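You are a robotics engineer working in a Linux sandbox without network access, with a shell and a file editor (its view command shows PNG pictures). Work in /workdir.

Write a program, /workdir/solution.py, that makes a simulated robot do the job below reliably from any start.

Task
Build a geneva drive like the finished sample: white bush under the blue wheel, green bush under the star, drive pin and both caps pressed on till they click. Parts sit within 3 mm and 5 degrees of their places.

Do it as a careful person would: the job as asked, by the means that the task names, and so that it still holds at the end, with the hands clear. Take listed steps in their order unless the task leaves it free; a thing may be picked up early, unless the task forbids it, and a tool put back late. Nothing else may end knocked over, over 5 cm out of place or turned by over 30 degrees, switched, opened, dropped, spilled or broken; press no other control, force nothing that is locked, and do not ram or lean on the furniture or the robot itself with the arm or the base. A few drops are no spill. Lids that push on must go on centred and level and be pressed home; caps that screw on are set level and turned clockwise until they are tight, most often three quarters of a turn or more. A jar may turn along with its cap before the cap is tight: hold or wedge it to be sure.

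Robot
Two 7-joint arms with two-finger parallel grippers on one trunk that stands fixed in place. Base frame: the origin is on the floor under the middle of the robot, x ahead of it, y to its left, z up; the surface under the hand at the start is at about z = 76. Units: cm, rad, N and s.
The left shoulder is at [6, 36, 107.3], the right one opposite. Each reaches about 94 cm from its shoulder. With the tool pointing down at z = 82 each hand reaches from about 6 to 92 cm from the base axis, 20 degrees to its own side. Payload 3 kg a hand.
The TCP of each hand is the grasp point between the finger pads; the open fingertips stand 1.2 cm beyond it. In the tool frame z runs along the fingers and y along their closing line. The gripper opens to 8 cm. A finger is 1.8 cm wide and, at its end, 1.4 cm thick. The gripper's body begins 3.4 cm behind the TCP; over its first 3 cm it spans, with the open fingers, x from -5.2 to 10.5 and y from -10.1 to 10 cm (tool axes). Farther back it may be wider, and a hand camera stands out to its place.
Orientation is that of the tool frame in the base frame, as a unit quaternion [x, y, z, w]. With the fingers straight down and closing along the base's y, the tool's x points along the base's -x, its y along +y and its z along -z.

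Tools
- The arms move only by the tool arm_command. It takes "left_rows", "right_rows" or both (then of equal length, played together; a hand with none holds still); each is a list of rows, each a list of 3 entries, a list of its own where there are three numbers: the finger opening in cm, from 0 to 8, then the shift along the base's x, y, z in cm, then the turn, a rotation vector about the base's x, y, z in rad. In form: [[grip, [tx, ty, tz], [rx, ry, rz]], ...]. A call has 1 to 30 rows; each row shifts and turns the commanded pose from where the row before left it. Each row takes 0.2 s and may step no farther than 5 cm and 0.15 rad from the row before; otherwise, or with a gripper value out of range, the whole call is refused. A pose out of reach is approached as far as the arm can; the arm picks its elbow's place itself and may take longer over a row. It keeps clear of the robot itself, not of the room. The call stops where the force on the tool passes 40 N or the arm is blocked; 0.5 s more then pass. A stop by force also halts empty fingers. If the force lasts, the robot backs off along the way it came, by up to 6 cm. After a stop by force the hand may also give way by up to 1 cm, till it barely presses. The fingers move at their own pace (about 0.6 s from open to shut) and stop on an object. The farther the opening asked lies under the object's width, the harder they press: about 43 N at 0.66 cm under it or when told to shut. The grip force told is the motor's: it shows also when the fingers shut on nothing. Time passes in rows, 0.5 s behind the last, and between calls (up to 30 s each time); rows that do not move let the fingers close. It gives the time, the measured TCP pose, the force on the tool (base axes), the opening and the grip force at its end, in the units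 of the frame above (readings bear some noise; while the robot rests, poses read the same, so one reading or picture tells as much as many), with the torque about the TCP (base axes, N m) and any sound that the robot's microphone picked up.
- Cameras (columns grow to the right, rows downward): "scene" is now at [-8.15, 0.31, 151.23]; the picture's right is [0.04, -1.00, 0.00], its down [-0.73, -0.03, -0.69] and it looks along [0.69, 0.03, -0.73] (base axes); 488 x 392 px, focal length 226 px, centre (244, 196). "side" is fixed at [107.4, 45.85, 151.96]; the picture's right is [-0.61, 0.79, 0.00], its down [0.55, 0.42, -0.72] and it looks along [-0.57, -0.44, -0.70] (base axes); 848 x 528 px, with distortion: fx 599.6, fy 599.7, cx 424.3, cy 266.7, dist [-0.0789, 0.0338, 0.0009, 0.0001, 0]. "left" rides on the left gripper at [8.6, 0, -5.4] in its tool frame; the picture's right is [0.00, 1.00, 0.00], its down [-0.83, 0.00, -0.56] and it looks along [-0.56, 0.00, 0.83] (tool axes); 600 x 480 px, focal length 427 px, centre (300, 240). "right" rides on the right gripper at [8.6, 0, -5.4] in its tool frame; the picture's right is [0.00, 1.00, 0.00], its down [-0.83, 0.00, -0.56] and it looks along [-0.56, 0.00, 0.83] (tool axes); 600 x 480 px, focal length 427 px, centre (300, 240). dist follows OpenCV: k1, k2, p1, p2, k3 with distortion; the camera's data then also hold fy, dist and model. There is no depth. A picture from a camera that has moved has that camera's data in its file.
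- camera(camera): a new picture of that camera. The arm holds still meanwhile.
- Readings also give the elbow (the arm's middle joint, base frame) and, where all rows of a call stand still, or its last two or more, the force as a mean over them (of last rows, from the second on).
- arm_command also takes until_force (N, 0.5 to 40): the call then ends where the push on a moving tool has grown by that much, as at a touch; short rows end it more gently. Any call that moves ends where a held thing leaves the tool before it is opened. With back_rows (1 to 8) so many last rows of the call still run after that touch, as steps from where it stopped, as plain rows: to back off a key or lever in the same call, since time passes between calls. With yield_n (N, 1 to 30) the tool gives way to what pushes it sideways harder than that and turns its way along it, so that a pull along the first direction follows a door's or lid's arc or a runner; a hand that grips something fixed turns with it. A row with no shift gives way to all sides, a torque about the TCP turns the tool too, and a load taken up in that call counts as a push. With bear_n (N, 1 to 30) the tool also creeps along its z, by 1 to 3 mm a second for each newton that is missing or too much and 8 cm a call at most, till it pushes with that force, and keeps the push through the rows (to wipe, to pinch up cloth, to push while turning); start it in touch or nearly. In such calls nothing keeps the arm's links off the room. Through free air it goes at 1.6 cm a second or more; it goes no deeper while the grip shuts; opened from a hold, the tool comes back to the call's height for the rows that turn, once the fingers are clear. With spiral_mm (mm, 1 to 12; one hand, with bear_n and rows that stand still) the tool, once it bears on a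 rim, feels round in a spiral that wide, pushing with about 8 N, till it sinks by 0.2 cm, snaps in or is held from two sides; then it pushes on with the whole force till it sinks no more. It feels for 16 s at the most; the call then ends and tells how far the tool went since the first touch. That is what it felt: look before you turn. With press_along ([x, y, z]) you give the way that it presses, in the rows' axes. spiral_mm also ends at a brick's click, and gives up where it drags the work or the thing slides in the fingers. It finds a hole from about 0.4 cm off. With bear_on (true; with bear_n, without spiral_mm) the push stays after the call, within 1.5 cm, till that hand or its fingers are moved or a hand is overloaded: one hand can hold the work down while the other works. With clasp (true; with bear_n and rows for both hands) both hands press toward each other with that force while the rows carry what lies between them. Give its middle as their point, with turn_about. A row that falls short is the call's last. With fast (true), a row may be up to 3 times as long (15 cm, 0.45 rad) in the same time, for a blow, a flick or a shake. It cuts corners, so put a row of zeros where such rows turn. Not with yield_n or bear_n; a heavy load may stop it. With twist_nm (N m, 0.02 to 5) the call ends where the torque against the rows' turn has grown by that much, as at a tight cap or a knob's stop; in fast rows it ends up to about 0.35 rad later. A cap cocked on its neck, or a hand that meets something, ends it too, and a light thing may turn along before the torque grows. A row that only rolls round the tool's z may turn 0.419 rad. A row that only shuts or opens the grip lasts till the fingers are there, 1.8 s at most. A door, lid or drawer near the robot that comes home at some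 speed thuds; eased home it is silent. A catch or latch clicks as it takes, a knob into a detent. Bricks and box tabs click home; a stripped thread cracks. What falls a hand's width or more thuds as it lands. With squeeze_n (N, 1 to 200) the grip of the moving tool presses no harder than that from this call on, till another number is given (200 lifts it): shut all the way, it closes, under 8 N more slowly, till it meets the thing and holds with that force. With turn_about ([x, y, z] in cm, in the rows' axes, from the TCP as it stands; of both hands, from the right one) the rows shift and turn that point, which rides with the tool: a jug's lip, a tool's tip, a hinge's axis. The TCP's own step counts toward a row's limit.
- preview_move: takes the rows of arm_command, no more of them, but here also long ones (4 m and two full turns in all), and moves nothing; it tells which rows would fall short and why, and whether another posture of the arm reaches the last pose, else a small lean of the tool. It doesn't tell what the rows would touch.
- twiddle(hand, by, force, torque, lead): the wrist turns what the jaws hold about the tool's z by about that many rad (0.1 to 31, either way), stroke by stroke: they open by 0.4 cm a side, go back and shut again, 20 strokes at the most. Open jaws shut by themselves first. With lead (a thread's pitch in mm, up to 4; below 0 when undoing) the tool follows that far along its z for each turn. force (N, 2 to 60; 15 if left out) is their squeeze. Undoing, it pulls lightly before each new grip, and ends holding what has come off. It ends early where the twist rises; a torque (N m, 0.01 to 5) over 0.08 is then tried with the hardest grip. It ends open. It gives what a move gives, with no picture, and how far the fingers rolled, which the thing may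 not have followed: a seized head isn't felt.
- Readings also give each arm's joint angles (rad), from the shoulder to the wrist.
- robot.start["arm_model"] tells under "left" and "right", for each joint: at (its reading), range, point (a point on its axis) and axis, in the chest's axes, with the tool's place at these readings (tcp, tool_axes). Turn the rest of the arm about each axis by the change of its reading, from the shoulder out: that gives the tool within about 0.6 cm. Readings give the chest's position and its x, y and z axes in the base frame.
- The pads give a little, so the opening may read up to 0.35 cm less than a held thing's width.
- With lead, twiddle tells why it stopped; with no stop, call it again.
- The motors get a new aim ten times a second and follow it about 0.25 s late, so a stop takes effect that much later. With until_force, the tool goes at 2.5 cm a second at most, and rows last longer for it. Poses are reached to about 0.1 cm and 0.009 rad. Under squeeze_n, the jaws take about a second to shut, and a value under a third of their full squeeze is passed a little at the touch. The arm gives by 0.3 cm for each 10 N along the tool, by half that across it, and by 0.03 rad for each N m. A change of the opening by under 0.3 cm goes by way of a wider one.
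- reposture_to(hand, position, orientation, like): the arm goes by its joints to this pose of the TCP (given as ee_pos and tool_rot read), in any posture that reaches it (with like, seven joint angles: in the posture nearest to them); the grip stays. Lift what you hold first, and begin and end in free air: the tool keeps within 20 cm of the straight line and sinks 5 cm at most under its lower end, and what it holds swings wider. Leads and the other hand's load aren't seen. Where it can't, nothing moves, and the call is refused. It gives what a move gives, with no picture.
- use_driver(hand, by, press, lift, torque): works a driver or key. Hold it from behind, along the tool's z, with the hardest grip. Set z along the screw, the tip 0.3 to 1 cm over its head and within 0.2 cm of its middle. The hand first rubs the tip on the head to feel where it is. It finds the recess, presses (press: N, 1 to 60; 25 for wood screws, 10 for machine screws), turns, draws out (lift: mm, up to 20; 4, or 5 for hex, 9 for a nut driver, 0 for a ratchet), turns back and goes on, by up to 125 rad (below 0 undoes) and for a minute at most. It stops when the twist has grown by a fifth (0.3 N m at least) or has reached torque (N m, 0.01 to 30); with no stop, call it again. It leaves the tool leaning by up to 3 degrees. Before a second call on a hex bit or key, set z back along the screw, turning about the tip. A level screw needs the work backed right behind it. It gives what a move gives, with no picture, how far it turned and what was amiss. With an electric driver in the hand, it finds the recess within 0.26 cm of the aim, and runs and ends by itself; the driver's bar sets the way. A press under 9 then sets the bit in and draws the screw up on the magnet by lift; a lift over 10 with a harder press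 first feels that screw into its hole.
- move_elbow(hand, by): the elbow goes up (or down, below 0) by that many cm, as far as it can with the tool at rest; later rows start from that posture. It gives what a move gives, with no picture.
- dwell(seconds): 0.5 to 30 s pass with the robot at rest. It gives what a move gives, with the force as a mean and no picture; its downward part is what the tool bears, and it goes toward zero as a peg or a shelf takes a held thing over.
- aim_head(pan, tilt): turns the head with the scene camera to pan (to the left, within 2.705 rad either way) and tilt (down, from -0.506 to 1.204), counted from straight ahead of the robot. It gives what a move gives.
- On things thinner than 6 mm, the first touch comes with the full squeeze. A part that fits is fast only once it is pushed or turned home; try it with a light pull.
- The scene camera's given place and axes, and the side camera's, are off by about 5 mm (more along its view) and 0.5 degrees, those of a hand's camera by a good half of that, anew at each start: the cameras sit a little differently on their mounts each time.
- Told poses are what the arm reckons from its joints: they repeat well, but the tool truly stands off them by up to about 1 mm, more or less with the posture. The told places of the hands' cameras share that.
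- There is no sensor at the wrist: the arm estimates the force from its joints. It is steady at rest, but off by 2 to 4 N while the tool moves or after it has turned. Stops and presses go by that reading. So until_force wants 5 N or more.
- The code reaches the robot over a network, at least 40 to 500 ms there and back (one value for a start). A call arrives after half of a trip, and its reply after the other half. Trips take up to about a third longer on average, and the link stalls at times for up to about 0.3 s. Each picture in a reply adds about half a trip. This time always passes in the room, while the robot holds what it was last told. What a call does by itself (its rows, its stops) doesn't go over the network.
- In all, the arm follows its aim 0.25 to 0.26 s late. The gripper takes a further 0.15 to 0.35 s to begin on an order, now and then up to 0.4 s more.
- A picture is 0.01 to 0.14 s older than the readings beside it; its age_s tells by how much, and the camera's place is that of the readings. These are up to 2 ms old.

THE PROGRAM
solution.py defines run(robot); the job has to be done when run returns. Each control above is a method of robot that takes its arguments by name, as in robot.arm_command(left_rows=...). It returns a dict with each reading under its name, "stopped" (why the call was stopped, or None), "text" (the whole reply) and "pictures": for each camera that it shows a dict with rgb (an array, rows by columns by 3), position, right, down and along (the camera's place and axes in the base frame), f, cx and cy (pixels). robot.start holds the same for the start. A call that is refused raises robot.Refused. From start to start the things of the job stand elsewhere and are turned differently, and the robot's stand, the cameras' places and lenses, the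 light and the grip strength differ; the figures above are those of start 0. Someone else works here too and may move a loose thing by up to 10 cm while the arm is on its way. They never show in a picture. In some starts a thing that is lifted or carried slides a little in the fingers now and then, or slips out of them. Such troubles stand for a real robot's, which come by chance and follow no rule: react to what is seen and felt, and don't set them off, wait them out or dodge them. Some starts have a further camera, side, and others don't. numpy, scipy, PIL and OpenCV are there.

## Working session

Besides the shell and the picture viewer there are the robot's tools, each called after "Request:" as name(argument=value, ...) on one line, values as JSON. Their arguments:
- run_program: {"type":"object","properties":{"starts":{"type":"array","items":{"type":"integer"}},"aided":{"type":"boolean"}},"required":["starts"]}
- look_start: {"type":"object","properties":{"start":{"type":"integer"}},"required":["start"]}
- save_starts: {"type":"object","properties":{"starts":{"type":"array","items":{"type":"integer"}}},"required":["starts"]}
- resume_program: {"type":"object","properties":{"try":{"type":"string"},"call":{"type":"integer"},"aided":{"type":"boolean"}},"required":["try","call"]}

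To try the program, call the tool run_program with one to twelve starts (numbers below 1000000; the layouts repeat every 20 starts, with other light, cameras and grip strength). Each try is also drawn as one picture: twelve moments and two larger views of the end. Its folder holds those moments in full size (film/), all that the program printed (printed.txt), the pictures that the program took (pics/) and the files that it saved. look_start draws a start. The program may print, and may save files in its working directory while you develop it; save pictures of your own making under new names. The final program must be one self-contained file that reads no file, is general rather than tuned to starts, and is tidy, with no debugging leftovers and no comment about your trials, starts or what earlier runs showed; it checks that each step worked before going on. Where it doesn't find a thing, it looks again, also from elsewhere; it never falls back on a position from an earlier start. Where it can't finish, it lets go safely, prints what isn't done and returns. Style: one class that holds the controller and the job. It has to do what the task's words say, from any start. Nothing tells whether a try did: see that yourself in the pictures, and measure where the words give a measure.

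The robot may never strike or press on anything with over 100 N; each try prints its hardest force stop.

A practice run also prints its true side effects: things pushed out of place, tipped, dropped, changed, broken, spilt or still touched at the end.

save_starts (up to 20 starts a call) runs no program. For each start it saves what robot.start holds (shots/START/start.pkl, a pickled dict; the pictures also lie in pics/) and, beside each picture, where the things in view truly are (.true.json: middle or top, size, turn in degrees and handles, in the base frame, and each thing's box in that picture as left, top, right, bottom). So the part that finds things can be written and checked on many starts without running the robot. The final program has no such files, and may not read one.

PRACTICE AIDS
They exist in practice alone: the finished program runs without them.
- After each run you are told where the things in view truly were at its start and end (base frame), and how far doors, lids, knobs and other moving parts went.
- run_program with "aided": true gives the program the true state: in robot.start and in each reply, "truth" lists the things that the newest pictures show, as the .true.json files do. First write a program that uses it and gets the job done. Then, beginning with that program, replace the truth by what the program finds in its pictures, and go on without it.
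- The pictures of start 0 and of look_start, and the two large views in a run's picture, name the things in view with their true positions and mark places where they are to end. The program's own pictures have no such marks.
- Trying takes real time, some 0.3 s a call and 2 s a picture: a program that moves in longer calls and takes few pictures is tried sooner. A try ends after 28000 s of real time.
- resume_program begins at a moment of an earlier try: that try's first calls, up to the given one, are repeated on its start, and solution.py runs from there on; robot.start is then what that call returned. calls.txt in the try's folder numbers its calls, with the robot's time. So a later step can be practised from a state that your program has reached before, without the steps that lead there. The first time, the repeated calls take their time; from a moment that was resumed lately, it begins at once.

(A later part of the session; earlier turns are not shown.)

```bash
cd /workdir/dev; cat p5_job.py
```

```text
# --------------------------------------------------------------------------------------- job

class GenevaDriveBuilder:
    """Moves the robot and does the job. One hand works at a time while the other is parked."""

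    ATTEMPTS = 9
    TOUCH, PRESS = 11, 16

    def __init__(self, robot):
        self.robot, self.reading = robot, robot.start
        self.hand, self.opening, self.clicks = None, 8.0, 0
        self.load, self.hold, self.width = None, None, 0.0
        self.mounts, self.offsets = {}, {hand: np.zeros(3) for hand in SIDE}
        self.board, self.table = None, 76.0
        self.parts = parts_in_order()
        self.wheel, self.star, self.pin = (self.parts[i] for i in (1, 3, 4))
        self.pin_rest = thing("pin rest", PIN_REST, "slate")
        self.sample, self.sample_parts = None, []

    # Moving

    def read(self, name):
        return np.array(self.reading[f"{self.hand}_{name}"], float)

    def tool(self):
        """The tool's pose, with the small offset that makes both arms agree on the board's place."""
        turn = Rotation.from_quat(self.read("tool_rot")).as_rotvec()
        return frame(self.read("ee_pos") + self.offsets[self.hand], turn)

    def rows_through(self, poses, step, swing=0.145):
        rows = []
        for here, there in zip([self.tool(), *poses], poses):
            shift, turn = there[:3, 3] - here[:3, 3], turn_between(here, there)
            count = int(max(norm(shift) / step, norm(turn) / swing)) + 1
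            rows += [[float(self.opening), (shift / count).tolist(), (turn / count).tolist()]] * count
        return rows

    def move(self, *poses, step=3.0, rest=0, **options):
        """Takes the tool through the poses, then rests for some rows. False if it was stopped."""
        rows = self.rows_through(poses, step) + [[float(self.opening), [0, 0, 0], [0, 0, 0]]] * rest
        for first in range(0, len(rows), 30):
            self.reading = self.robot.arm_command(**{f"{self.hand}_rows": rows[first:first + 30]}, **options)
            heard = str(self.reading.get("heard"))
            self.clicks += "snap" in heard or "click" in heard
            if self.load and "pop" in heard:
                self.load.clicked = False
            if self.reading["stopped"]:
                return False
        return True

    def lower(self, goal, force, step=0.4):
        """Goes down to goal, or till the tool bears at one height twice: the force is an estimate."""
        stopped_at = np.inf
        for _ in range(5):
            if self.move(goal, step=step, until_force=force):
                return True
            if stopped_at - self.tool()[2, 3] < 0.1 or (self.load and not self.holds()):
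                break
            stopped_at = self.tool()[2, 3]
        return False

    def set_fingers(self, opening):
        self.opening = opening
        self.move(rest=3)

    def raised(self, tool):
        """The tool pose lifted till hand and load pass over all that stands on the bench."""
        points = [placed(tool, hand_points(self.opening)), posture(self.hand, tool).wrist - 7.5 * UP]
        points = np.vstack(points + ([placed(tool @ self.hold, self.load.hull)] if self.load else []))
        behind = self.board is not None and placed(inv(self.board), points)[:, 0] > 18.5
        return shifted(tool, UP * max(0, (self.table + np.where(behind, 18, 8.8) - points[:, 2]).max()))

    def path(self, start, goal):
        return [self.raised(pose) for pose in sweep(self.hand, start, goal)]

    def reaches(self, poses):
        """Whether the arm, from the posture that it has, can follow these poses."""
        rows = self.rows_through(poses[::-(len(poses) // 30 + 1)][::-1], np.inf, np.inf)
        return "short" not in self.robot.preview_move(**{f"{self.hand}_rows": rows})["text"]

    def reposture(self, goal):
        """Takes the arm by its joints to its plainest posture at goal, if it can go there."""
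        plain = [-SIDE[self.hand] * float(bearing(self.hand, goal[:3, 3])), 0, 0, 2.1, 0, 1.0, -0.8]
        with suppress(self.robot.Refused):
            self.reading = self.robot.reposture_to(
                hand=self.hand, position=goal[:3, 3].tolist(),
                orientation=Rotation.from_matrix(goal[:3, :3]).as_quat().tolist(), like=plain)

    def travel(self, goal, rest=0):
        """Lifts the tool, takes it across and lowers it to goal. False if it didn't get there."""
        path = self.path(self.tool(), goal)
        if not self.reaches(path) and self.move(shifted(path[0], 8 * UP)):
            self.reposture(shifted(path[-1], 8 * UP))
            path = self.path(self.tool(), goal)
        return self.move(*path, goal, rest=rest) and self.is_at(goal)

    def is_at(self, goal):
        return norm((self.tool() - goal)[:3, 3]) < 0.45 and norm(turn_between(self.tool(), goal)) < 0.05

    def raise_elbow(self):
        """Brings the elbow back up, as it drifts to one side in the course of many moves."""
        if abs(self.read("joint angles")[2]) > 0.6:
            with suppress(self.robot.Refused):
                self.reading = self.robot.move_elbow(hand=self.hand, by=20)

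    def park(self):
        self.travel(frame((42, 46 * SIDE[self.hand], self.table + 27)) @ DOWN)

    def use(self, hand):
        if hand != self.hand:
            if self.hand:
                self.park()
            self.hand, self.opening = hand, 8.0

    # What is known of the bench

    def others(self, item):
        shafts = [Record(shape=SHAFT, pose=self.board @ frame((*xy, 0))) for xy in (WHEEL_SHAFT, STAR_SHAFT)]
        return [other for other in (*self.parts, *shafts, self.pin_rest, *self.sample_parts)
                if other is not item and other.pose is not None]

    def boards(self):
        return [(board, BOARD_HALF, 0, -50, 0) for board in (self.board, self.sample) if board is not None]

    def obstacles(self, part):
        """Table, boards, shafts and things, and the room behind the board, which is kept out of."""
        solids = [(self.board, (200, 200), 0, -50, -BOARD_THICKNESS), *self.boards()]
        solids += [(self.board @ frame((behind + 50, 0, 0)), (50, 200), 0, -50, top)
                   for behind, top in ((12.3, 0), (16, 5.2), (24, 22))]
        return solids + [solid for other in self.others(part) for solid in solids_of(other)]

    def is_on_bench(self, point):
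        x, y, _ = placed(inv(self.board), point)
        return -26 < x < 16 and abs(y) < 65

    def is_on_free_table(self, point):
        return self.is_on_bench(point) and gaps_to(self.boards(), point[None]).min() > 0

    # Looking

    def look(self):
        picture = self.robot.camera(camera=self.hand)["pictures"][self.hand]
        axes = np.transpose([picture[name] for name in ("right", "down", "along")])
        camera = frame(picture["position"], Rotation.from_matrix(axes).as_rotvec())
        if self.hand not in self.mounts:
            told = inv(self.tool()) @ camera
            self.mounts[self.hand] = Record(told=told, true=told.copy())
        mount = self.mounts[self.hand]
        tool = camera @ inv(mount.told)
        tool[:3, 3] = self.tool()[:3, 3]
        return make_view(picture, tool, mount.true, float(self.read("gripper_width")), self.table)

    def look_from(self, target, distance, yaw, pitch):
        self.opening = 8.0
        self.travel(self.raised(viewpoint(self.hand, target, distance, yaw, pitch)), rest=3)
        view = self.look()
        self.raise_elbow()
        return view

    def look_down(self, target, distance=48):
        return self.look_from(np.array([*target[:2], self.table]), distance, 0, 0.35)

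    def look_around(self, target, stations=((22, 1.3, 0), (22, -0.8, 0), (22, -2.9, 0))):
        return [self.look_from(target, distance, bearing(self.hand, target) + SIDE[self.hand] * yaw, pitch)
                for distance, yaw, pitch in stations]

    def note_standing(self, view, items):
        """Brings up to date the places of those things that the view shows standing on the table."""
        for item in items:
            twins = [other.pose[:3, 3] for other in self.others(item) if other.shape is item.shape]
            poses = [pose for pose in find_standing(view, item, self.table)
                     if self.is_on_free_table(pose[:3, 3])
                     and all(norm(pose[:3, 3] - twin) > 1.2 for twin in twins)]
            last = self.board if item.pose is None else item.pose
            if poses:
                pose = min(poses, key=lambda pose: norm((pose - last)[:2, 3]))
                if item.pose is None or norm((pose - last)[:2, 3]) < 12:
                    item.pose = pose

    def measure_board(self, board):
        """Calibrates the hand's camera on the board, and so places the board for this hand."""
        stations = ((34, 0, 0.15), (22, 1.5, 0), (21, 0, -0.3),
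                    (21, -1.5, 0), (22, -2.9, 0), (22, -2.9, 0.45))
        for _ in range(3):
            measured, misfit = calibrate(self.look_around(board[:3, 3], stations), board)
            if misfit < 0.6:
                if self.board is None:
                    self.board, self.table = measured, measured[2, 3] - BOARD_THICKNESS
                self.offsets[self.hand] = (self.board - measured)[:3, 3]
                return self.board
            del self.mounts[self.hand]
        raise RuntimeError("the board can't be measured")

    def survey(self):
        self.use("left")
        self.use("right")
        for target in ((66, 0), (60, 15), (60, -20), (75, 5), (45, 0)):
            board = find_board(self.look_down(target), (*target, self.table + BOARD_THICKNESS), 35, False)
            if board is not None:
                break
        else:
            raise RuntimeError("the board isn't to be seen")
        views = []
        for hand, beside in (("right", -14), ("left", 24)):
            self.use(hand)
            board = self.measure_board(board)
            views.append(self.look_down(placed(board, (0, beside, 0))))
        aside = placed(board, (0, 30, 0))
        self.sample = find_board(views[-1], aside, 35, True)
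        if self.sample is None:
            self.sample = find_board(self.look_down(placed(board, (2, 38, 0))), aside, 35, True)
        if self.sample is not None:
            self.sample_parts = parts_in_order()
            for part in self.sample_parts:
                part.pose = self.sample @ part.seat
        for view in views:
            self.note_standing(view, [item for item in (*self.parts, self.pin_rest) if item.pose is None])
        for part in self.parts:
            if part.pose is None:
                self.search(part, placed(board, (0, 5, 0)))

    def spots_like(self, part, view):
        """Where on the bench the view shows something like the part, the likeliest first."""
        def mark(spot):
            if part.symmetry:
                return -norm(spot - self.board[:3, 3])
            return likeness([view], part, small_part_guesses([view], part, spot)[0])

        twins = [pixels_of(view, placed(other.pose, other.middle))
                 for other in self.others(part) if other.shape is part.shape]
        spots = [point_at(view, pixel, self.table + 1.5) for pixel in patches(view, part)
                 if all(norm(pixel - twin) > part.radius * view.scale for twin in twins)]
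        return sorted(filter(self.is_on_bench, spots), key=mark, reverse=True)

    def search(self, part, last_seen):
        """Looks for a part where it was last and then all over the bench, and finds how it lies."""
        part.pose, tried = None, []
        places = [(-10, 18, 0), (-10, -18, 0), (8, -20, 0), (8, 22, 0), (-12, 40, 0), (-5, -42, 0)]
        for lookout in (last_seen, *placed(self.board, places)):
            self.use(self.nearer_hand(lookout))
            spots = [spot for spot in self.spots_like(part, self.look_down(lookout, 42))
                     if sum(norm(spot - old) < 3 for old in tried) < 2]
            for spot in spots[:2]:
                tried.append(spot)
                self.use(self.nearer_hand(spot))
                pose = find_fallen(self.look_around(spot), part, self.table, self.others(part))
                if pose is not None and self.is_on_bench(pose[:3, 3]):
                    part.pose = pose
                    return
        raise RuntimeError(f"the {part.name} isn't to be seen")

    def nearer_hand(self, point):
        return min(SIDE, key=lambda hand: norm(point - shoulder_of(hand)) - 8 * (hand == self.hand))

    def follow_board(self):
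        """Finds the board again after it has slid, and carries what is fitted on it along."""
        old = self.board
        pose = find_board(self.look_down(old[:3, 3], 38), old[:3, 3], 15, self.star.fitted)
        pose = old if pose is None else shifted(pose, UP * (old - pose)[2, 3])
        views = self.look_around(pose[:3, 3])
        fitted = [part for part in self.parts if part.fitted]
        hiding = [Record(shape=part.shape, pose=pose @ inv(old) @ part.pose) for part in fitted]
        self.board = refine(views, BOARD_TOP, pose, [0.5, 0.5, 1e-3, 1e-5, 1e-5, 0.05], (8, 5, 3, 2), hiding)
        for part in fitted:
            part.pose = self.board @ inv(old) @ part.pose
        if self.wheel.fitted:
            self.measure_wheel(views)
        return views

    def measure_wheel(self, views):
        """Measures how the wheel is turned on its shaft."""
        wheel, others = self.wheel, self.others(self.wheel)
        if self.load:
            others.append(Record(shape=self.load.shape, pose=self.tool() @ self.hold))
        turns = spun(wheel.pose, np.arange(-1.2, 1.21, 0.03))
        wheel.pose = refine(views, wheel.shape, likeliest(views, wheel, turns, others),
                            [0.1, 0.1, 0.01, 1e-4, 1e-4, 0.05], others=others)

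    def seat_of(self, part):
        seat = self.board @ part.seat
        if part is self.pin:
            seat[:2, 3] = placed(self.wheel.pose, (CRANK, 0, 0))[:2]
        return seat

    def find_on_seat(self, part, views):
        """Measures a part on its shaft or in its hole. Gives how far aside it seems to stand."""
        seat, others = self.seat_of(part), self.others(part)
        spin = 0.05 if part.symmetry else 1e-4
        lean = 0.1 if part is self.pin and len(views) > 1 else 1e-4
        pose = likeliest(views, part, lifted(seat, np.arange(0, part.entry, 0.1)), others)
        if part.symmetry:
            pose = likeliest(views, part, spun(pose, np.arange(-0.48, 0.5, 0.04)), others)
        part.pose = refine(views, part.shape, pose, [0.01, 0.01, 0.3, lean, lean, spin], (7, 4, 2, 2), others)
        if likeness(views, part, part.pose, others) < RECOGNISED:
            return np.inf
        free = refine(views, part.shape, part.pose, [0.2, 0.2, 0.05, 1e-4, 1e-4, spin], others=others)
        return norm((free - seat)[:2, 3])

    def check_seat(self, part, last_seen):
        """Finds out where a part is after it was let go over its seat."""
        view = self.look()
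        if self.find_on_seat(part, [view]) > 0.15 or not self.is_seated(part):
            if self.find_on_seat(part, self.follow_board()) > 0.3:
                self.search(part, last_seen)

    def is_seated(self, part, height=0.25):
        offset = inv(self.seat_of(part)) @ part.pose
        return (norm(offset[:2, 3]) < 0.3 and -0.5 < offset[2, 3] < height
                and tilt_of(offset) < (0.3 if part is self.pin and part.clicked else 0.15)
                and (not part.symmetry or abs(wrapped(yaw_of(offset), part.symmetry)) < 0.45))

    def is_home(self, part):
        return self.is_seated(part) and part.clicked == part.clicks

    # Planning

    def in_reach(self, pose, way):
        """Whether the arm can take a part at this pose, carry it this way and press it down."""
        self.use(way.hand)
        pick, place = pose @ way.grasp, shifted(way.goal, UP * way.drop) @ way.grasp
        there, on = (leg[::len(leg) // 12 + 1] + leg[-1:]
                     for leg in (self.path(self.tool(), pick), self.path(pick, place)))
        return self.reaches([*there, pick, *on, shifted(place, -1.5 * UP)])

    def first_in_reach(self, pose, ways):
        return next((way for way in ways[:12] if self.in_reach(pose, way)), None)

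    def way_to_seat(self, part, pose):
        seat, solids = self.seat_of(part), self.obstacles(part)
        return (self.first_in_reach(pose, transfers(part, pose, seat, part.drops, solids))
                or self.first_in_reach(pose, transfers(part, pose, seat, part.drops, solids, margin=0.55)))

    def free_spot(self, part):
        """A place on the table in front of the board with room round it."""
        spots = list(product((-13, -15, -17), range(-24, 25, 2), [0.5 - BOARD_THICKNESS]))
        solids = self.obstacles(part)[1:]

        def merit(spot):
            return min(part.radius + 5, gaps_to(solids, spot[None]).min()) - 0.1 * abs(spot[1])
        return max(placed(self.board, spots), key=merit) - 0.5 * UP

    def way_to_table(self, part):
        """A way to set the part down in the open: more upright if it can be, else handier."""
        spot, solids, tilt = self.free_spot(part), self.obstacles(part), tilt_of(part.pose)

        def goals(*tilts):
            return [resting(part, spot, np.array(axis) * each)
                    for each in tilts for axis in ((1, 0, 0), (-1, 0, 0), (0, 1, 0), (0, -1, 0))]

        def way_to(poses, by_ends=False):
            return self.first_in_reach(part.pose, easiest(
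                way for goal in poses
                for way in transfers(part, part.pose, goal, (0, 0.4), solids, by_ends=by_ends)))

        if tilt < 1.0:
            return way_to([frame(spot)])
        if part is self.pin:
            handy = [goal for goal in goals(TURN / 4) if self.way_to_seat(part, goal)]
            return way_to(handy) or way_to(handy, by_ends=True)
        tipping = [1.95] if tilt > 2.2 else [0.45] if part.clicks else [0.45, np.pi - 0.45]
        return way_to(goals(*tipping)) or way_to(goals(TURN / 4)) or way_to(goals(TURN / 4), by_ends=True)

    # Handling

    def holds(self):
        return -0.4 < self.read("gripper_width") - self.width < 0.2

    def is_as_planned(self, part, way, view):
        """Checks from close by that the part and its neighbours lie as the way takes them to."""
        planned = part.pose
        self.note_standing(view, [item for item in (*self.parts, self.pin_rest) if item.pose is None
                                  or tilt_of(item.pose) < 0.1 and item.pose[2, 3] < self.table + 0.5])
        others = self.others(part)
        part.pose = refine([view], part.shape, slid_to_fit(view, part, part.pose, 0.2)[1],
                           [0.3, 0.3, 0.01, 1e-4, 1e-4, 0.05], (3, 2, 2), others, part.middle)
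        if likeness([view], part, part.pose, others) < CONFIRMED:
            self.search(part, planned[:3, 3])
            return False
        spin = yaw_of(inv(planned) @ part.pose)
        visible_spin = wrapped(spin, part.symmetry) if part.symmetry else 0
        part.pose = part.pose @ frame(turn=UP * (visible_spin - spin))
        room = gaps_to(self.obstacles(part), placed(part.pose @ way.grasp, hand_points(self.opening))).min()
        return (room > 0.02 and norm((part.pose - planned)[:3, 3]) < 1
                and norm(turn_between(planned, part.pose)) < 0.15)

    def pick(self, part, way):
        """Grips the part and measures how it sits in the fingers. False if it isn't held."""
        self.width, self.opening = way.width, way.width + 1.2
        if not (self.travel(self.raised(part.pose @ way.grasp), rest=3)
                and self.is_as_planned(part, way, self.look())
                and self.move(shifted(part.pose @ way.grasp, UP * 3.5), step=2, rest=3)
                and self.is_as_planned(part, way, self.look())):
            return False
        tool = part.pose @ way.grasp
        self.move(shifted(tool, UP * 2.8))
        self.lower(tool, self.TOUCH, 0.5)
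        if self.is_at(tool):
            self.set_fingers(0)
        if not self.holds():
            self.let_go()
            self.search(part, part.pose[:3, 3])
            return False
        view = self.look()
        hold = inv(view.tool) @ part.pose
        grip = placed(hold, UP * part.grip)
        if way.width == part.width:
            hold = shifted(turned(hold, hold[1, 2] * np.cross((0, 1, 0), hold[:3, 2]), grip), (0, -grip[1], 0))
        part.pose = refine([view], part.shape, view.tool @ hold,
                           [0.1, 0.1, 0.002, 1e-4, 1e-4, 0.02 if part.symmetry else 1e-4], (6, 3, 2))
        self.load, self.hold = part, inv(view.tool) @ part.pose
        return True

    def let_go(self):
        self.set_fingers(min(8, max(self.width + 0.7, self.opening)))
        self.load = None
        self.move(self.raised(shifted(self.tool(), UP * 6)), step=2, rest=3)
        self.raise_elbow()

    def set_down(self, part, way=None):
        """Sets the held part down at the way's goal, or where it came from, and finds it there."""
        pose = way.goal if way else part.pose
        if self.travel(shifted(pose, 2 * UP) @ inv(self.hold)):
            self.lower(pose @ inv(self.hold), self.TOUCH)
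        last_seen = (self.tool() @ self.hold)[:3, 3]
        self.let_go()
        self.search(part, last_seen)

    def check_hold(self, part, view):
        """Measures anew how the part sits in the fingers. False if it isn't recognised there."""
        spin = 0.05 if part.symmetry else 1e-4
        pose = likeliest([view], part, lifted(view.tool @ self.hold, np.arange(0.6, -part.slack, -0.06)))
        if part.symmetry:
            pose = likeliest([view], part, spun(pose, np.arange(-0.3, 0.31, 0.03)))
        slid = refine([view], part.shape, pose, [0.002, 0.002, 0.3, 1e-4, 1e-4, spin])
        askew = refine([view], part.shape, slid_to_fit(view, part, slid, 0.8)[1],
                       [0.3, 0.3, 0.3, 0.1, 0.1, spin], (12, 8, 5, 3, 2, 2), pivot=UP * part.grip)
        mark, pose = best_of([(likeness([view], part, slid) + 0.1, slid),
                              (likeness([view], part, askew), askew)])
        recognised = mark > (RECOGNISED if tilt_of(view.tool @ DOWN) < 0.35 else CONFIRMED)
        if recognised:
            self.hold = inv(view.tool) @ pose
        return recognised

    def put_on(self, part, way):
        """Carries the held part over its seat, lowers or presses it home, lets go and looks."""
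        seat, engaged = way.goal.copy(), False
        for _ in range(2):
            seat[:3, 3] = self.seat_of(part)[:3, 3]
            over = shifted(seat, UP * (part.entry + part.slack + 0.2))
            if self.travel(over @ inv(self.hold), rest=3) and self.holds():
                view = self.look()
                if self.check_hold(part, view):
                    if part is self.pin and tilt_of(view.tool @ DOWN) < 0.35:
                        self.measure_wheel([view])
                        seat[:3, 3] = self.seat_of(part)[:3, 3]
                    engaged = self.insert(part, seat, way.drop)
            if engaged or not self.holds():
                break
        else:
            self.set_down(part)
            self.follow_board()
            return
        if part is self.pin and part.clicked:
            self.turn_crank()
        last_seen = (self.tool() @ self.hold)[:3, 3]
        self.let_go()
        if engaged:
            self.check_seat(part, last_seen)
        else:
            self.search(part, last_seen)
            self.follow_board()

    def insert(self, part, seat, drop):
        """Lowers the part onto its seat, feeling for the bore if it catches. True once it is on."""
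        tool, clicks = seat @ inv(self.hold), self.clicks
        depth, force, step = (-1.5, self.PRESS, 0.25) if part.clicks else (drop, self.TOUCH, 0.4)

        def short():
            return (self.tool() - tool)[2, 3]

        def is_on():
            return self.clicks > clicks or short() < part.entry - 0.45

        for above in (0.8, 0.35):
            self.lower(shifted(tool, UP * (part.entry + above)), self.TOUCH, 0.7)
        if not self.move(shifted(tool, UP * depth), step=step, until_force=force) and self.clicks == clicks:
            self.lower(shifted(tool, UP * depth), force + 3, step)
        if not is_on() and self.holds():
            self.move(rest=30, spiral_mm=4, bear_n=force, press_along=[0, 0, -1])
        part.clicked = part.clicks and self.clicks > clicks
        if part.clicks and not part.clicked and self.holds() and self.check_hold(part, self.look()):
            tool = seat @ inv(self.hold)
        return is_on()

    def crank_error(self, pin):
        """How far the wheel has to turn for the pin to come from this pose to its place."""
        x, y, _ = placed(inv(self.board @ self.wheel.seat), pin[:3, 3])
        return -np.arctan2(y, x)

    def turn_crank(self):
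        """Sets the pin, which stands in the wheel and is held, upright and turns it to its place."""
        self.move(levelled(self.tool() @ self.hold) @ inv(self.hold), until_force=self.PRESS)
        for _ in range(3):
            pin = self.tool() @ self.hold
            angle, arm = self.crank_error(pin), (pin - self.board @ self.wheel.seat)[:3, 3]
            if abs(angle) > 0.03:
                steps = np.linspace(0, angle, int(abs(angle) / 0.12) + 2)[1:]
                self.move(*(shifted(self.tool(), placed(frame(turn=UP * step), arm) - arm) for step in steps),
                          until_force=self.PRESS)
        self.note_crank(self.tool() @ self.hold)

    def note_crank(self, pin):
        self.wheel.pose = self.board @ self.wheel.seat @ frame(turn=-UP * self.crank_error(pin))

    def push_home(self, part, way):
        """Presses on the top of a pin or cap that is on but hasn't clicked, with shut fingers."""
        tool, clicks = way.goal @ way.grasp, self.clicks
        tool[:3, 3] = placed(self.seat_of(part), UP * part.height) - 1.2 * tool[:3, 2]
        self.opening = 0.0
        self.travel(shifted(tool, UP * (part.entry + 1)), rest=3)
        self.lower(shifted(tool, -1.5 * UP), 1.6 * self.PRESS, 0.25)
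        part.clicked = self.clicks > clicks or (self.tool() - tool)[2, 3] < 0.1
        self.move(shifted(self.tool(), UP * 5))
        self.set_fingers(8.0)
        self.check_seat(part, part.pose[:3, 3])

    # The job

    def fit(self, part):
        for _ in range(self.ATTEMPTS):
            if self.is_home(part):
                part.fitted = True
                return
            direct = part is self.pin or tilt_of(part.pose) < 1.0
            to_seat = self.way_to_seat(part, part.pose) if direct else None
            way = to_seat or self.way_to_table(part)
            if way is None:
                raise RuntimeError(f"the {part.name} lies where no hand can take it")
            if to_seat and part.clicks and self.is_seated(part, part.entry + 0.1):
                self.push_home(part, way)
            elif self.pick(part, way):
                (self.put_on if to_seat else self.set_down)(part, way)
        raise RuntimeError(f"the {part.name} doesn't go on")

    def inspect(self):
        """Checks the whole drive from three sides, and sets the pin right if it leans or is off."""
        for _ in range(4):
            views = self.follow_board()
            amiss = [part for part in (self.wheel, *self.parts[3:])
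                     if self.find_on_seat(part, views) > 0.3 or not self.is_home(part)]
            for part in amiss:
                part.fitted = False
                self.search(part, part.pose[:3, 3])
                self.fit(part)
            if max(abs(self.crank_error(self.pin.pose)), tilt_of(self.pin.pose)) > 0.045:
                way = self.way_to_seat(self.pin, self.pin.pose)
                if way and self.pick(self.pin, way):
                    self.turn_crank()
                    self.let_go()
            elif not amiss:
                return
        raise RuntimeError("the drive doesn't stand as the sample does")

    def run(self):
        try:
            self.survey()
            for part in self.parts:
                self.fit(part)
            self.inspect()
        except (RuntimeError, self.robot.Refused) as trouble:
            left = ", ".join(part.name for part in self.parts if not part.fitted) or "the last check"
            print(f"Stopped: {trouble}. Not done: {left}.")
            if self.load:
                self.travel(shifted(self.load.pose, 2 * UP) @ inv(self.hold))
                self.lower(self.load.pose @ inv(self.hold), self.TOUCH)
                self.let_go()
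        self.opening = 8.0
        self.park()


def run(robot):
    GenevaDriveBuilder(robot).run()
```

```bash
cd /workdir/dev; cat p1_model.py p2_vision.py
```

```text
"""Builds the geneva drive: bushes, wheels, drive pin and caps, each found and checked by sight.

Lengths are in cm and angles in rad. A pose is a 4 x 4 matrix; a part's own frame has its origin
in the middle of its underside and z up its axis.
"""
from contextlib import suppress
from itertools import product
from types import SimpleNamespace as Record

import cv2
import numpy as np
from numpy.linalg import inv, norm
from scipy.spatial.transform import Rotation

# ---------------------------------------------------------------------------------- geometry

UP = np.array([0.0, 0.0, 1.0])
TURN = 2 * np.pi


def frame(at=(0, 0, 0), turn=(0, 0, 0)):
    """The pose with this origin and rotation vector."""
    pose = np.eye(4)
    pose[:3, :3] = cv2.Rodrigues(np.array(turn, float))[0]
    pose[:3, 3] = at
    return pose


def placed(pose, points):
    return np.asarray(points, float) @ pose[:3, :3].T + pose[:3, 3]


def shifted(pose, by):
    return frame(by) @ pose


def turned(pose, turn, about):
    return frame(about, turn) @ frame(-np.asarray(about)) @ pose


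def spun(pose, angles):
    """The pose after each of these turns about its own z."""
    return [pose @ frame(turn=UP * angle) for angle in angles]


def lifted(pose, heights):
    return [shifted(pose, UP * height) for height in heights]


def turn_between(start, end):
    return Rotation.from_matrix(end[:3, :3] @ start[:3, :3].T).as_rotvec()


def unit(vectors):
    return vectors / np.maximum(norm(vectors, axis=-1, keepdims=True), 1e-9)


def wrapped(angle, period=TURN):
    return (angle + period / 2) % period - period / 2


def tilt_of(pose):
    return np.arccos(np.clip(pose[2, 2], -1, 1))


def levelled(pose):
    """The pose after the shortest turn about its origin that sets its z upright."""
    axis = np.cross(pose[:3, 2], UP)
    return turned(pose, unit(axis if norm(axis) > 1e-6 else pose[:3, 0]) * tilt_of(pose), pose[:3, 3])


def yaw_of(pose):
    level = levelled(pose)
    return np.arctan2(level[1, 0], level[0, 0])


# ------------------------------------------------------------------------------------ shapes
# An outline is a function that gives the signed distance from it, negative inside. A slab is an
# outline drawn up through levels (height, inset), where the insets hold for the radii in bevel.
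# A shape is a list of slabs.

SHAFT_GAP = 7.0
CRANK = 3.5


def disc(radius, bore=-9.0, at=(0, 0)):
    def outline(x, y):
        out = np.hypot(x - at[0], y - at[1])
        return np.maximum(out - radius, bore - out)
    return outline


def rectangle(half_x, half_y, at=(0, 0)):
    return lambda x, y: np.maximum(abs(x - at[0]) - half_x, abs(y - at[1]) - half_y)


def crank_disc(x, y):
    return np.maximum(disc(4.5, 0.4)(x, y), 0.39 - np.hypot(x - CRANK, y))


def locking_disc(x, y):
    return np.maximum(disc(2.5, 0.4)(x, y), 6.2 - np.hypot(x - SHAFT_GAP, y))


def star_plate(x, y):
    out, angle = np.hypot(x, y), abs(wrapped(np.arctan2(y, x), TURN / 6))
    x, y = out * np.cos(angle), out * np.sin(angle)
    slot = np.hypot(np.minimum(x - 3.455, 0), y) - 0.425
    flank = np.hypot(x - SHAFT_GAP * np.cos(TURN / 12), y - SHAFT_GAP / 2) - 2.545
    return np.maximum(np.maximum(out - 6.07, 0.4 - out), -np.minimum(slot, flank))


def slab(outline, *levels, bevel=(0, 9), rounded=False, spacing=0.15, extent=7.0):
    def outward(xy):
        x, y = xy.T
        return unit(np.c_[outline(x + 0.01, y) - outline(x - 0.01, y),
                          outline(x, y + 0.01) - outline(x, y - 0.01)])

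    def bevelled(x, y):
        return (np.hypot(x, y) >= bevel[0]) & (np.hypot(x, y) < bevel[1])

    grid = np.arange(-extent, extent, spacing / 4)
    filled = (outline(*np.meshgrid(grid, grid)) < 0).astype(np.uint8)
    loops = cv2.findContours(filled, cv2.RETR_LIST, cv2.CHAIN_APPROX_NONE)[0]
    loops = [grid[loop[::4, 0]] for loop in loops]
    xy = np.vstack(loops)
    xy -= outward(xy) * outline(*xy.T)[:, None]
    ends = np.cumsum([len(loop) for loop in loops])
    following = np.concatenate([np.roll(run, -1) for run in np.split(np.arange(len(xy)), ends[:-1])])
    heights, insets = np.array([(level, 0) if np.isscalar(level) else level for level in levels]).T
    return Record(outline=outline, heights=heights, insets=insets, xy=xy, outward=outward(xy),
                  bevelled=bevelled, creased=bevelled(*xy.T) & (not rounded), following=following,
                  spacing=spacing, radius=norm(xy, axis=1).max())


def blocked(shape, points, rays):
    """Which of the rays from these points run into the shape."""
    hit = np.zeros(len(points), bool)
    climb = np.where(abs(rays[:, 2]) < 1e-6, 1e-6, rays[:, 2])[:, None]
    for layer in shape:
        span = np.sort((layer.heights[[0, -1]] - points[:, 2:]) / climb, axis=1)
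        abreast = -(points * rays)[:, :2].sum(1, keepdims=True) / np.maximum(1 - climb ** 2, 1e-6)
        across = layer.radius / np.sqrt(np.maximum(1 - climb ** 2, 1e-6))
        span = np.maximum(np.clip(span, abreast - across, abreast + across), 0)
        steps = span[:, :1] + np.diff(span) * np.linspace(0.1, 0.98, 12) ** 2
        x, y, z = (points[:, None] + steps[..., None] * rays[:, None]).T
        inset = layer.bevelled(x, y) * np.interp(z, layer.heights, layer.insets)
        inside = layer.outline(x, y) + inset < -0.008
        hit |= (inside & (z > layer.heights[0] + 0.003) & (z < layer.heights[-1] - 0.003)).any(0)
    return hit


def contour(shape, eye):
    """Points and tangents of the edges seen from eye, and which of them lie on the silhouette."""
    points, tangents = [], []
    for layer in shape:
        inward = -layer.outward * layer.bevelled(*layer.xy.T)[:, None]
        for height, inset in zip(layer.heights, layer.insets):
            sharp = layer.creased | (height in layer.heights[[0, -1]])
            points.append(np.c_[(layer.xy + inset * inward)[sharp], np.full(sharp.sum(), height)])
            tangents.append(np.c_[layer.outward[sharp, ::-1] * [-1, 1], np.zeros(sharp.sum())])
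        facing = ((layer.xy - eye[:2]) * layer.outward).sum(1)
        wall = layer.heights[layer.insets == 0]
        heights = np.arange(wall[0] + layer.spacing / 2, wall[-1], layer.spacing)
        for here in np.flatnonzero(facing * facing[layer.following] < 0):
            there = layer.following[here]
            share = facing[here] / (facing[here] - facing[there])
            xy = layer.xy[here] + share * (layer.xy[there] - layer.xy[here])
            xy -= layer.outward[here] * layer.outline(*xy)
            points.append(np.c_[np.tile(xy, (len(heights), 1)), heights])
            tangents.append(np.tile(UP, (len(heights), 1)))
    points, tangents = np.vstack(points), np.vstack(tangents)
    rays = unit(eye - points)
    seen = ~blocked(shape, points, rays)
    return points[seen], tangents[seen], ~blocked(shape, points[seen], -rays[seen])


def bush(height):
    return [slab(disc(1.1, 0.4), (0, 0.06), 0.06, height - 0.06, (height, 0.06))]


WHITE_BUSH, GREEN_BUSH = bush(1.0), bush(2.0)
DRIVE_WHEEL = [slab(crank_disc, 0, 0.7, (0.8, 0.1), bevel=(2.9, 4.1)),
               slab(locking_disc, 0.8, 1.75, (1.9, 0.15), bevel=(2.3, 3), spacing=0.3),
               slab(disc(0.8, 0.4), 1.9, 2.86, (2.9, 0.04), bevel=(0.6, 2))]
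STAR_WHEEL = [slab(star_plate, 0, 0.8, spacing=0.3),
              slab(disc(1.1, 0.4), 0.8, 1.84, (1.9, 0.06), bevel=(0.6, 2))]
DRIVE_PIN = [slab(disc(0.38), (0, 0.08), 0.1, 2.0),
             slab(disc(0.84), (2.0, 0.14), 2.16, 4.25, (4.4, 0.14))]
SHAFT_CAP = [slab(disc(0.42), 0), slab(disc(0.89), 0.05, 1.38, (1.46, 0.07), rounded=True)]
PIN_REST = [slab(disc(1.9, 0.42), 0, 1.34, (1.4, 0.06))]

# The board's frame lies in the middle of its top, with the label toward -x.
BOARD_HALF, BOARD_THICKNESS, SHAFT_HEIGHT = (8.0, 11.0), 2.0, 5.0
WHEEL_SHAFT, STAR_SHAFT = (0.8, 4.5), (0.8, -2.5)
SHAFT = [slab(disc(0.48), 0, SHAFT_HEIGHT)]
LABEL = rectangle(0.615, 4.742, (-7.122, 0))
BOARD_TOP = [slab(rectangle(*BOARD_HALF), 0, spacing=0.6, extent=12),
             slab(LABEL, 0.055, spacing=0.4, extent=12)]


def thing(name, shape, colour, symmetry=0.0, **details):
    """A loose thing. Its pose is None while it isn't known, and its symmetry 0 if it is round."""
    painted = [layer for layer in shape if layer.radius > 0.5]
    inner = np.vstack([np.c_[layer.xy - 0.3 * layer.outward, np.full(len(layer.xy), height)]
                       for layer in painted for height in layer.heights[[0, -1]] + [0.3, -0.2]])
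    hull = np.vstack([np.c_[layer.xy, np.full(len(layer.xy), height)]
                      for layer in shape for height in layer.heights[[0, -1]]])
    radius, (bottom, top) = painted[0].radius, painted[0].heights[[0, -1]]
    return Record(name=name, shape=shape, colour=colour, symmetry=symmetry, inner=inner, hull=hull,
                  radius=radius, height=shape[-1].heights[-1], middle=UP * (bottom + top) / 2,
                  width=2 * shape[-1].radius, pose=None, fitted=False, **details)


def parts_in_order():
    """The parts with their seats on the board.

    grip is the height on a part that the pads hold, ledge the one that the fingertips stay above,
    and slack the farthest that it can slide in them. A part engages at entry above its seat, and
    may be let go at one of drops above it.
    """
    def part(name, shape, colour, seat, grip, ledge, yaw=0.0, symmetry=0.0, entry=None, drops=(0,),
             clicks=False):
        return thing(name, shape, colour, symmetry, seat=frame(seat, UP * yaw), grip=grip, ledge=ledge,
                     slack=max(1.1, shape[-1].heights[-1] - ledge), entry=entry or SHAFT_HEIGHT - seat[2],
                     drops=drops, clicks=clicks, clicked=False)

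    pin_hole = (WHEEL_SHAFT[0], WHEEL_SHAFT[1] + CRANK)
    slides = (0.2, 0.6, 2.0, 3.5)
    return [
        part("white bush", WHITE_BUSH, "cream", (*WHEEL_SHAFT, 0.05), 0.6, 0.0, drops=slides),
        part("blue wheel", DRIVE_WHEEL, "blue", (*WHEEL_SHAFT, 1.05), 2.45, 1.9, TURN / 4, TURN),
        part("green bush", GREEN_BUSH, "green", (*STAR_SHAFT, 0.05), 1.2, 0.55, drops=slides),
        part("star", STAR_WHEEL, "orange", (*STAR_SHAFT, 2.05), 1.45, 0.8, symmetry=TURN / 6),
        part("drive pin", DRIVE_PIN, "red", (*pin_hole, 1.2), 3.4, 2.2, entry=0.7, clicks=True),
        part("wheel's cap", SHAFT_CAP, "yellow", (*WHEEL_SHAFT, 4.06), 0.8, 0.05, clicks=True),
        part("star's cap", SHAFT_CAP, "yellow", (*STAR_SHAFT, 4.06), 0.8, 0.05, clicks=True)]


# ------------------------------------------------------------------------------------ vision
# A view is a hand camera's picture with the tool's pose and the camera's mount on the tool.

HUES = {"blue": (226, 16), "green": (135, 28), "orange": (13, 9), "red": (-1, 9), "yellow": (46, 9)}


def blurred(image, sigma):
    return cv2.GaussianBlur(image.astype(np.float32), (0, 0), sigma)


def edge_field(tone, least):
    """The edges' doubled directions, of length 1 where they are clear, and the picture's grain."""
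    gx, gy = (cv2.Sobel(tone, -1, *order, scale=1 / 8) for order in ((1, 0), (0, 1)))
    xx, xy, yy = (gx * gx).mean(2), (gx * gy).mean(2), (gy * gy).mean(2)
    grain = max(least, 3 * float(np.sqrt(np.median(xx + yy))))
    return np.dstack([xx - yy, 2 * xy]) / (xx + yy + grain ** 2)[..., None], grain


def colour_masks(rgb, scale):
    """A mask for each colour. Cream is a little warmer or whiter than the table, slate cooler."""
    def over_table(image):
        weight, window = pale * (value / 255) ** 4 + np.float32(1e-7), (int(9 * scale),) * 2
        return image - cv2.blur(image * weight, window) / cv2.blur(weight, window)

    smooth = blurred(rgb, max(1.2, 0.07 * scale))
    pixels = smooth[::4, ::4].reshape(-1, 3)
    grey = pixels[(np.ptp(pixels, axis=1) < 0.3 * pixels.max(1)) & (pixels.max(1) < 250)]
    cast = grey.mean(0) / grey.mean() if len(grey) > 100 else np.ones(3, np.float32)
    hue, saturation, value = cv2.split(cv2.cvtColor(smooth / cast, cv2.COLOR_RGB2HSV))
    masks = {name: (abs(wrapped(hue - middle, 360)) < half)
             & (saturation > (0.15 if name == "green" else 0.3)) for name, (middle, half) in HUES.items()}
    pale = cv2.dilate(saturation, np.ones((5, 5))) < 0.25
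    warmth = over_table(np.log((smooth[..., 0] + 25) / (smooth[..., 2] + 25)))
    spot = np.ones((int(1.5 * scale) * 2 + 1,) * 2)
    glaring = (value > 210) & (cv2.morphologyEx(value, cv2.MORPH_TOPHAT, spot) > 20) & (over_table(value) > 10)
    masks.update(cream=pale & ((warmth > 0.035) | glaring), slate=pale & (warmth < -0.02))
    return {name: mask.astype(np.uint8) for name, mask in masks.items()}


def make_view(picture, tool, mount, opening, table):
    rgb = np.ascontiguousarray(picture["rgb"], np.uint8)
    lens = np.array([[picture["f"], 0, picture["cx"]],
                     [0, picture.get("fy", picture["f"]), picture["cy"]], [0, 0, 1.0]])
    if picture.get("dist") is not None:
        rgb = cv2.undistort(rgb, lens, np.asarray(picture["dist"], float))
    view = Record(tool=tool, mount=mount, opening=opening, lens=lens, size=np.array(rgb.shape[1::-1]))
    view.scale = float(picture["f"] / max(11, eye_of(view)[2] - table))
    view.tone = np.log(blurred(rgb, 0.8) + 25)
    view.grain = edge_field(view.tone, 0.012)[1]
    sigma = max(0.8, 0.05 * view.scale)
    view.edge_field = edge_field(np.log(blurred(rgb, sigma) + 25), 0.01 / sigma)[0]
    view.masks = colour_masks(rgb, view.scale)
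    return view


def eye_of(view):
    return placed(view.tool, view.mount[:3, 3])


def pixels_of(view, points, camera=None):
    camera = view.tool @ view.mount if camera is None else camera
    seen = (np.asarray(points) - camera[:3, 3]) @ camera[:3, :3] @ view.lens.T
    return seen[..., :2] / np.maximum(seen[..., 2:], 0.1)


def ray_of(view, pixel):
    return unit((view.tool @ view.mount)[:3, :3] @ inv(view.lens) @ [*pixel, 1])


def point_at(view, pixel, height):
    eye, ray = eye_of(view), ray_of(view, pixel)
    return eye + ray * (height - eye[2]) / min(ray[2], -0.05)


def in_sight(view, points, others=()):
    """Which points lie in the picture, and neither behind a finger nor behind other things."""
    pixels = pixels_of(view, points)
    framed = ((pixels > 3) & (pixels < view.size - 4)).all(-1)
    eye = view.mount[:3, 3]
    way = placed(inv(view.tool), points) - eye
    depth = np.minimum(way[..., :1], -1e-3)
    front, back = (eye + way * np.minimum((x - eye[0]) / depth, 1) for x in (0.9, -0.9))
    covered = ((way[..., 0] < 0.9 - eye[0]) & (front[..., 2] < 1.15)
               & (abs(back[..., 1]) > view.opening / 2 - 0.1)
               & (abs(front[..., 1]) < view.opening / 2 + np.where(front[..., 2] > -0.6, 1.6, 3.0)))
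    for other in others:
        local = placed(inv(other.pose), np.vstack([points, eye_of(view)]))
        covered |= blocked(other.shape, local[:-1], unit(local[-1] - local[:-1]))
    return framed & ~covered


def sample(image, pixels):
    """The image's values at an array (a, b, 2) of pixels."""
    return cv2.remap(image, pixels.astype(np.float32), None, cv2.INTER_LINEAR,
                     borderMode=cv2.BORDER_REPLICATE)


def normals_of(view, points, tangents):
    """The normals of edges in the picture, each as long as a centimetre of its edge looks."""
    along = 100 * (pixels_of(view, points + 0.01 * tangents) - pixels_of(view, points))
    return along[:, ::-1] * [1, -1]


def trace(view, shape, pose, others=()):
    """The shape's visible edge points: in its own frame and in the picture."""
    own, tangents, silhouette = contour(shape, placed(inv(pose), eye_of(view)))
    points = placed(pose, own)
    seen = in_sight(view, points, others)
    normals = normals_of(view, points, tangents @ pose[:3, :3].T)
    weights = np.where(silhouette, 1, 0.4) * norm(normals, axis=1) / norm(normals, axis=1).mean()
    return Record(own=own[seen], pixels=pixels_of(view, points[seen]), normals=unit(normals[seen]),
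                  weights=weights[seen] + 1e-6, share=seen.mean())


def edge_mark(view, edges, shifts=((0, 0),)):
    """For each shift of the edge points, how well the picture shows such edges (-1 to 1)."""
    x, y = edges.normals.T
    field = sample(view.edge_field, edges.pixels + np.array(shifts)[:, None])
    return np.average(field[..., 0] * (x * x - y * y) + field[..., 1] * 2 * x * y, 1, edges.weights)


def nearest_edges(view, pixels, normals, reach):
    """The picture's edges within reach along the normals, and which of them are real."""
    steps = np.arange(-reach - 1, reach + 1.1, 0.5)
    across = pixels[:, None] + steps[:, None] * normals[:, None]
    beside = normals[:, None, ::-1] * [1, -1]
    profile = sum(sample(view.tone, across + side * beside) for side in (-1, 0, 1)) / 3
    slope = norm(profile[:, 2:] - profile[:, :-2], axis=2) / np.sqrt(3)
    before, peak, after, steps = slope[:, :-2], slope[:, 1:-1], slope[:, 2:], steps[2:-2]
    merit = np.sqrt(peak) * (peak >= np.maximum(before, after)) * np.exp(-0.5 * (steps / reach) ** 2)
    best = np.arange(len(pixels)), merit.argmax(1)
    bend = np.minimum(before[best] - 2 * peak[best] + after[best], -1e-9)
    offset = steps[best[1]] + np.clip(0.25 * (before[best] - after[best]) / bend, -0.5, 0.5)
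    return pixels + offset[:, None] * normals, (merit[best] > 0) & (peak[best] > 0.8 * view.grain)


def solve(misfit, guess, weights, spread, scale):
    """Robust least squares on pixel misfits, with the unknowns held toward zero by spread."""
    guess, stiffness = np.array(guess, float), np.diag(1 / np.square(spread))
    for _ in range(3):
        error = misfit(guess)
        slopes = np.array([misfit(guess + step) - error for step in 1e-5 * np.eye(len(guess))]) / 1e-5
        weighted = slopes * weights / (1 + (error / scale) ** 2)
        guess -= np.linalg.solve(weighted @ slopes.T + stiffness, weighted @ error + stiffness @ guess)
    return guess


def refine(views, shape, pose, spread, reaches=(5, 3, 2, 2), others=(), pivot=(0, 0, 0)):
    """Fits a pose to the edges. spread is how far it may shift and turn along the base's axes."""
    about = placed(pose, pivot)

    def moved(change):
        return shifted(turned(pose, change[3:], about), change[:3])

    def misfit(change):
        now = moved(change)
        return np.concatenate([((pixels_of(view, placed(now, own)) - found) * normals).sum(1)
                               for view, own, found, normals in matches])

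    change = np.zeros(6)
    for reach in reaches:
        matches, weights = [], []
        for view in views:
            edges = trace(view, shape, moved(change), others)
            if len(edges.own) > 10:
                found, real = nearest_edges(view, edges.pixels, edges.normals, reach)
                matches.append((view, edges.own[real], found[real], edges.normals[real]))
                weights.append(edges.weights[real] * 60 / max(60, len(real)))
        if matches:
            change = solve(misfit, change, np.concatenate(weights), spread, max(0.7, reach / 3))
    return moved(change)


def finger_edges(opening):
    """Points and tangents on each finger: its tip's edge and the seam between pad and steel."""
    tip = [(0.9, opening / 2 + y, 0.98, 0, 1, 0) for y in np.linspace(0.3, 0.85, 8)]
    seam = [(0.9, opening / 2 + 0.952, z, 0, 0, 1) for z in np.linspace(-0.4, 0.7, 8)]
    edges = np.array(tip + seam)
    return np.hsplit(np.vstack([edges, edges * [1, -1, 1, 1, 1, 1]]), 2)


def calibrate(views, board):
    """Fits one hand camera's mount (in place) and the board's pose to views from all round it.

    Gives the board's pose and the median misfit in pixels.
    """
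    mount = views[0].mount
    nominal = mount.copy()
    spread = [0.4, 0.4, 0.6, 0.01, 0.01, 0.01, 1, 1, 1, 0.002, 0.002, 0.05]

    def unpack(change):
        return nominal @ frame(change[:3], change[3:6]), board @ frame(change[6:9], change[9:])

    def misfit(change):
        new_mount, new_board = unpack(change)
        return np.concatenate([
            ((pixels_of(view, placed(new_board if on_board else view.tool, own), view.tool @ new_mount)
              - found) * normals).sum(1) for view, on_board, own, found, normals in matches])

    def match(view, on_board, own, pixels, normals, reach, weight):
        if len(own):
            found, real = nearest_edges(view, pixels, normals, reach)
            matches.append((view, on_board, own[real], found[real], normals[real]))
            weights.append(np.full(real.sum(), weight))

    change = np.zeros(12)
    for reach in (40, 20, 10, 5, 3, 2, 2):
        matches, weights = [], []
        pose = unpack(change)[1]
        for view in views:
            edges = trace(view, BOARD_TOP if reach <= 5 else BOARD_TOP[:1], pose)
            eye = placed(inv(pose), eye_of(view))
            on_rim = abs(edges.own[:, :2]) > np.array(BOARD_HALF) - 0.01
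            far_side = ((edges.own - eye)[:, :2] * np.sign(edges.own[:, :2]) * on_rim).sum(1) > 0
            use = far_side | (reach <= 5)
            match(view, True, edges.own[use], edges.pixels[use], edges.normals[use], reach, 0.2)
            if reach <= 3:
                own, tangents = finger_edges(view.opening)
                points = placed(view.tool, own)
                normals = unit(normals_of(view, points, tangents @ view.tool[:3, :3].T))
                match(view, False, own, pixels_of(view, points), normals, 2 * reach, 3.0)
        change = solve(misfit, change, np.concatenate(weights), spread, max(1, reach / 3))
        mount[:] = unpack(change)[0]
    return levelled(unpack(change)[1]), np.median(abs(misfit(change)))
```

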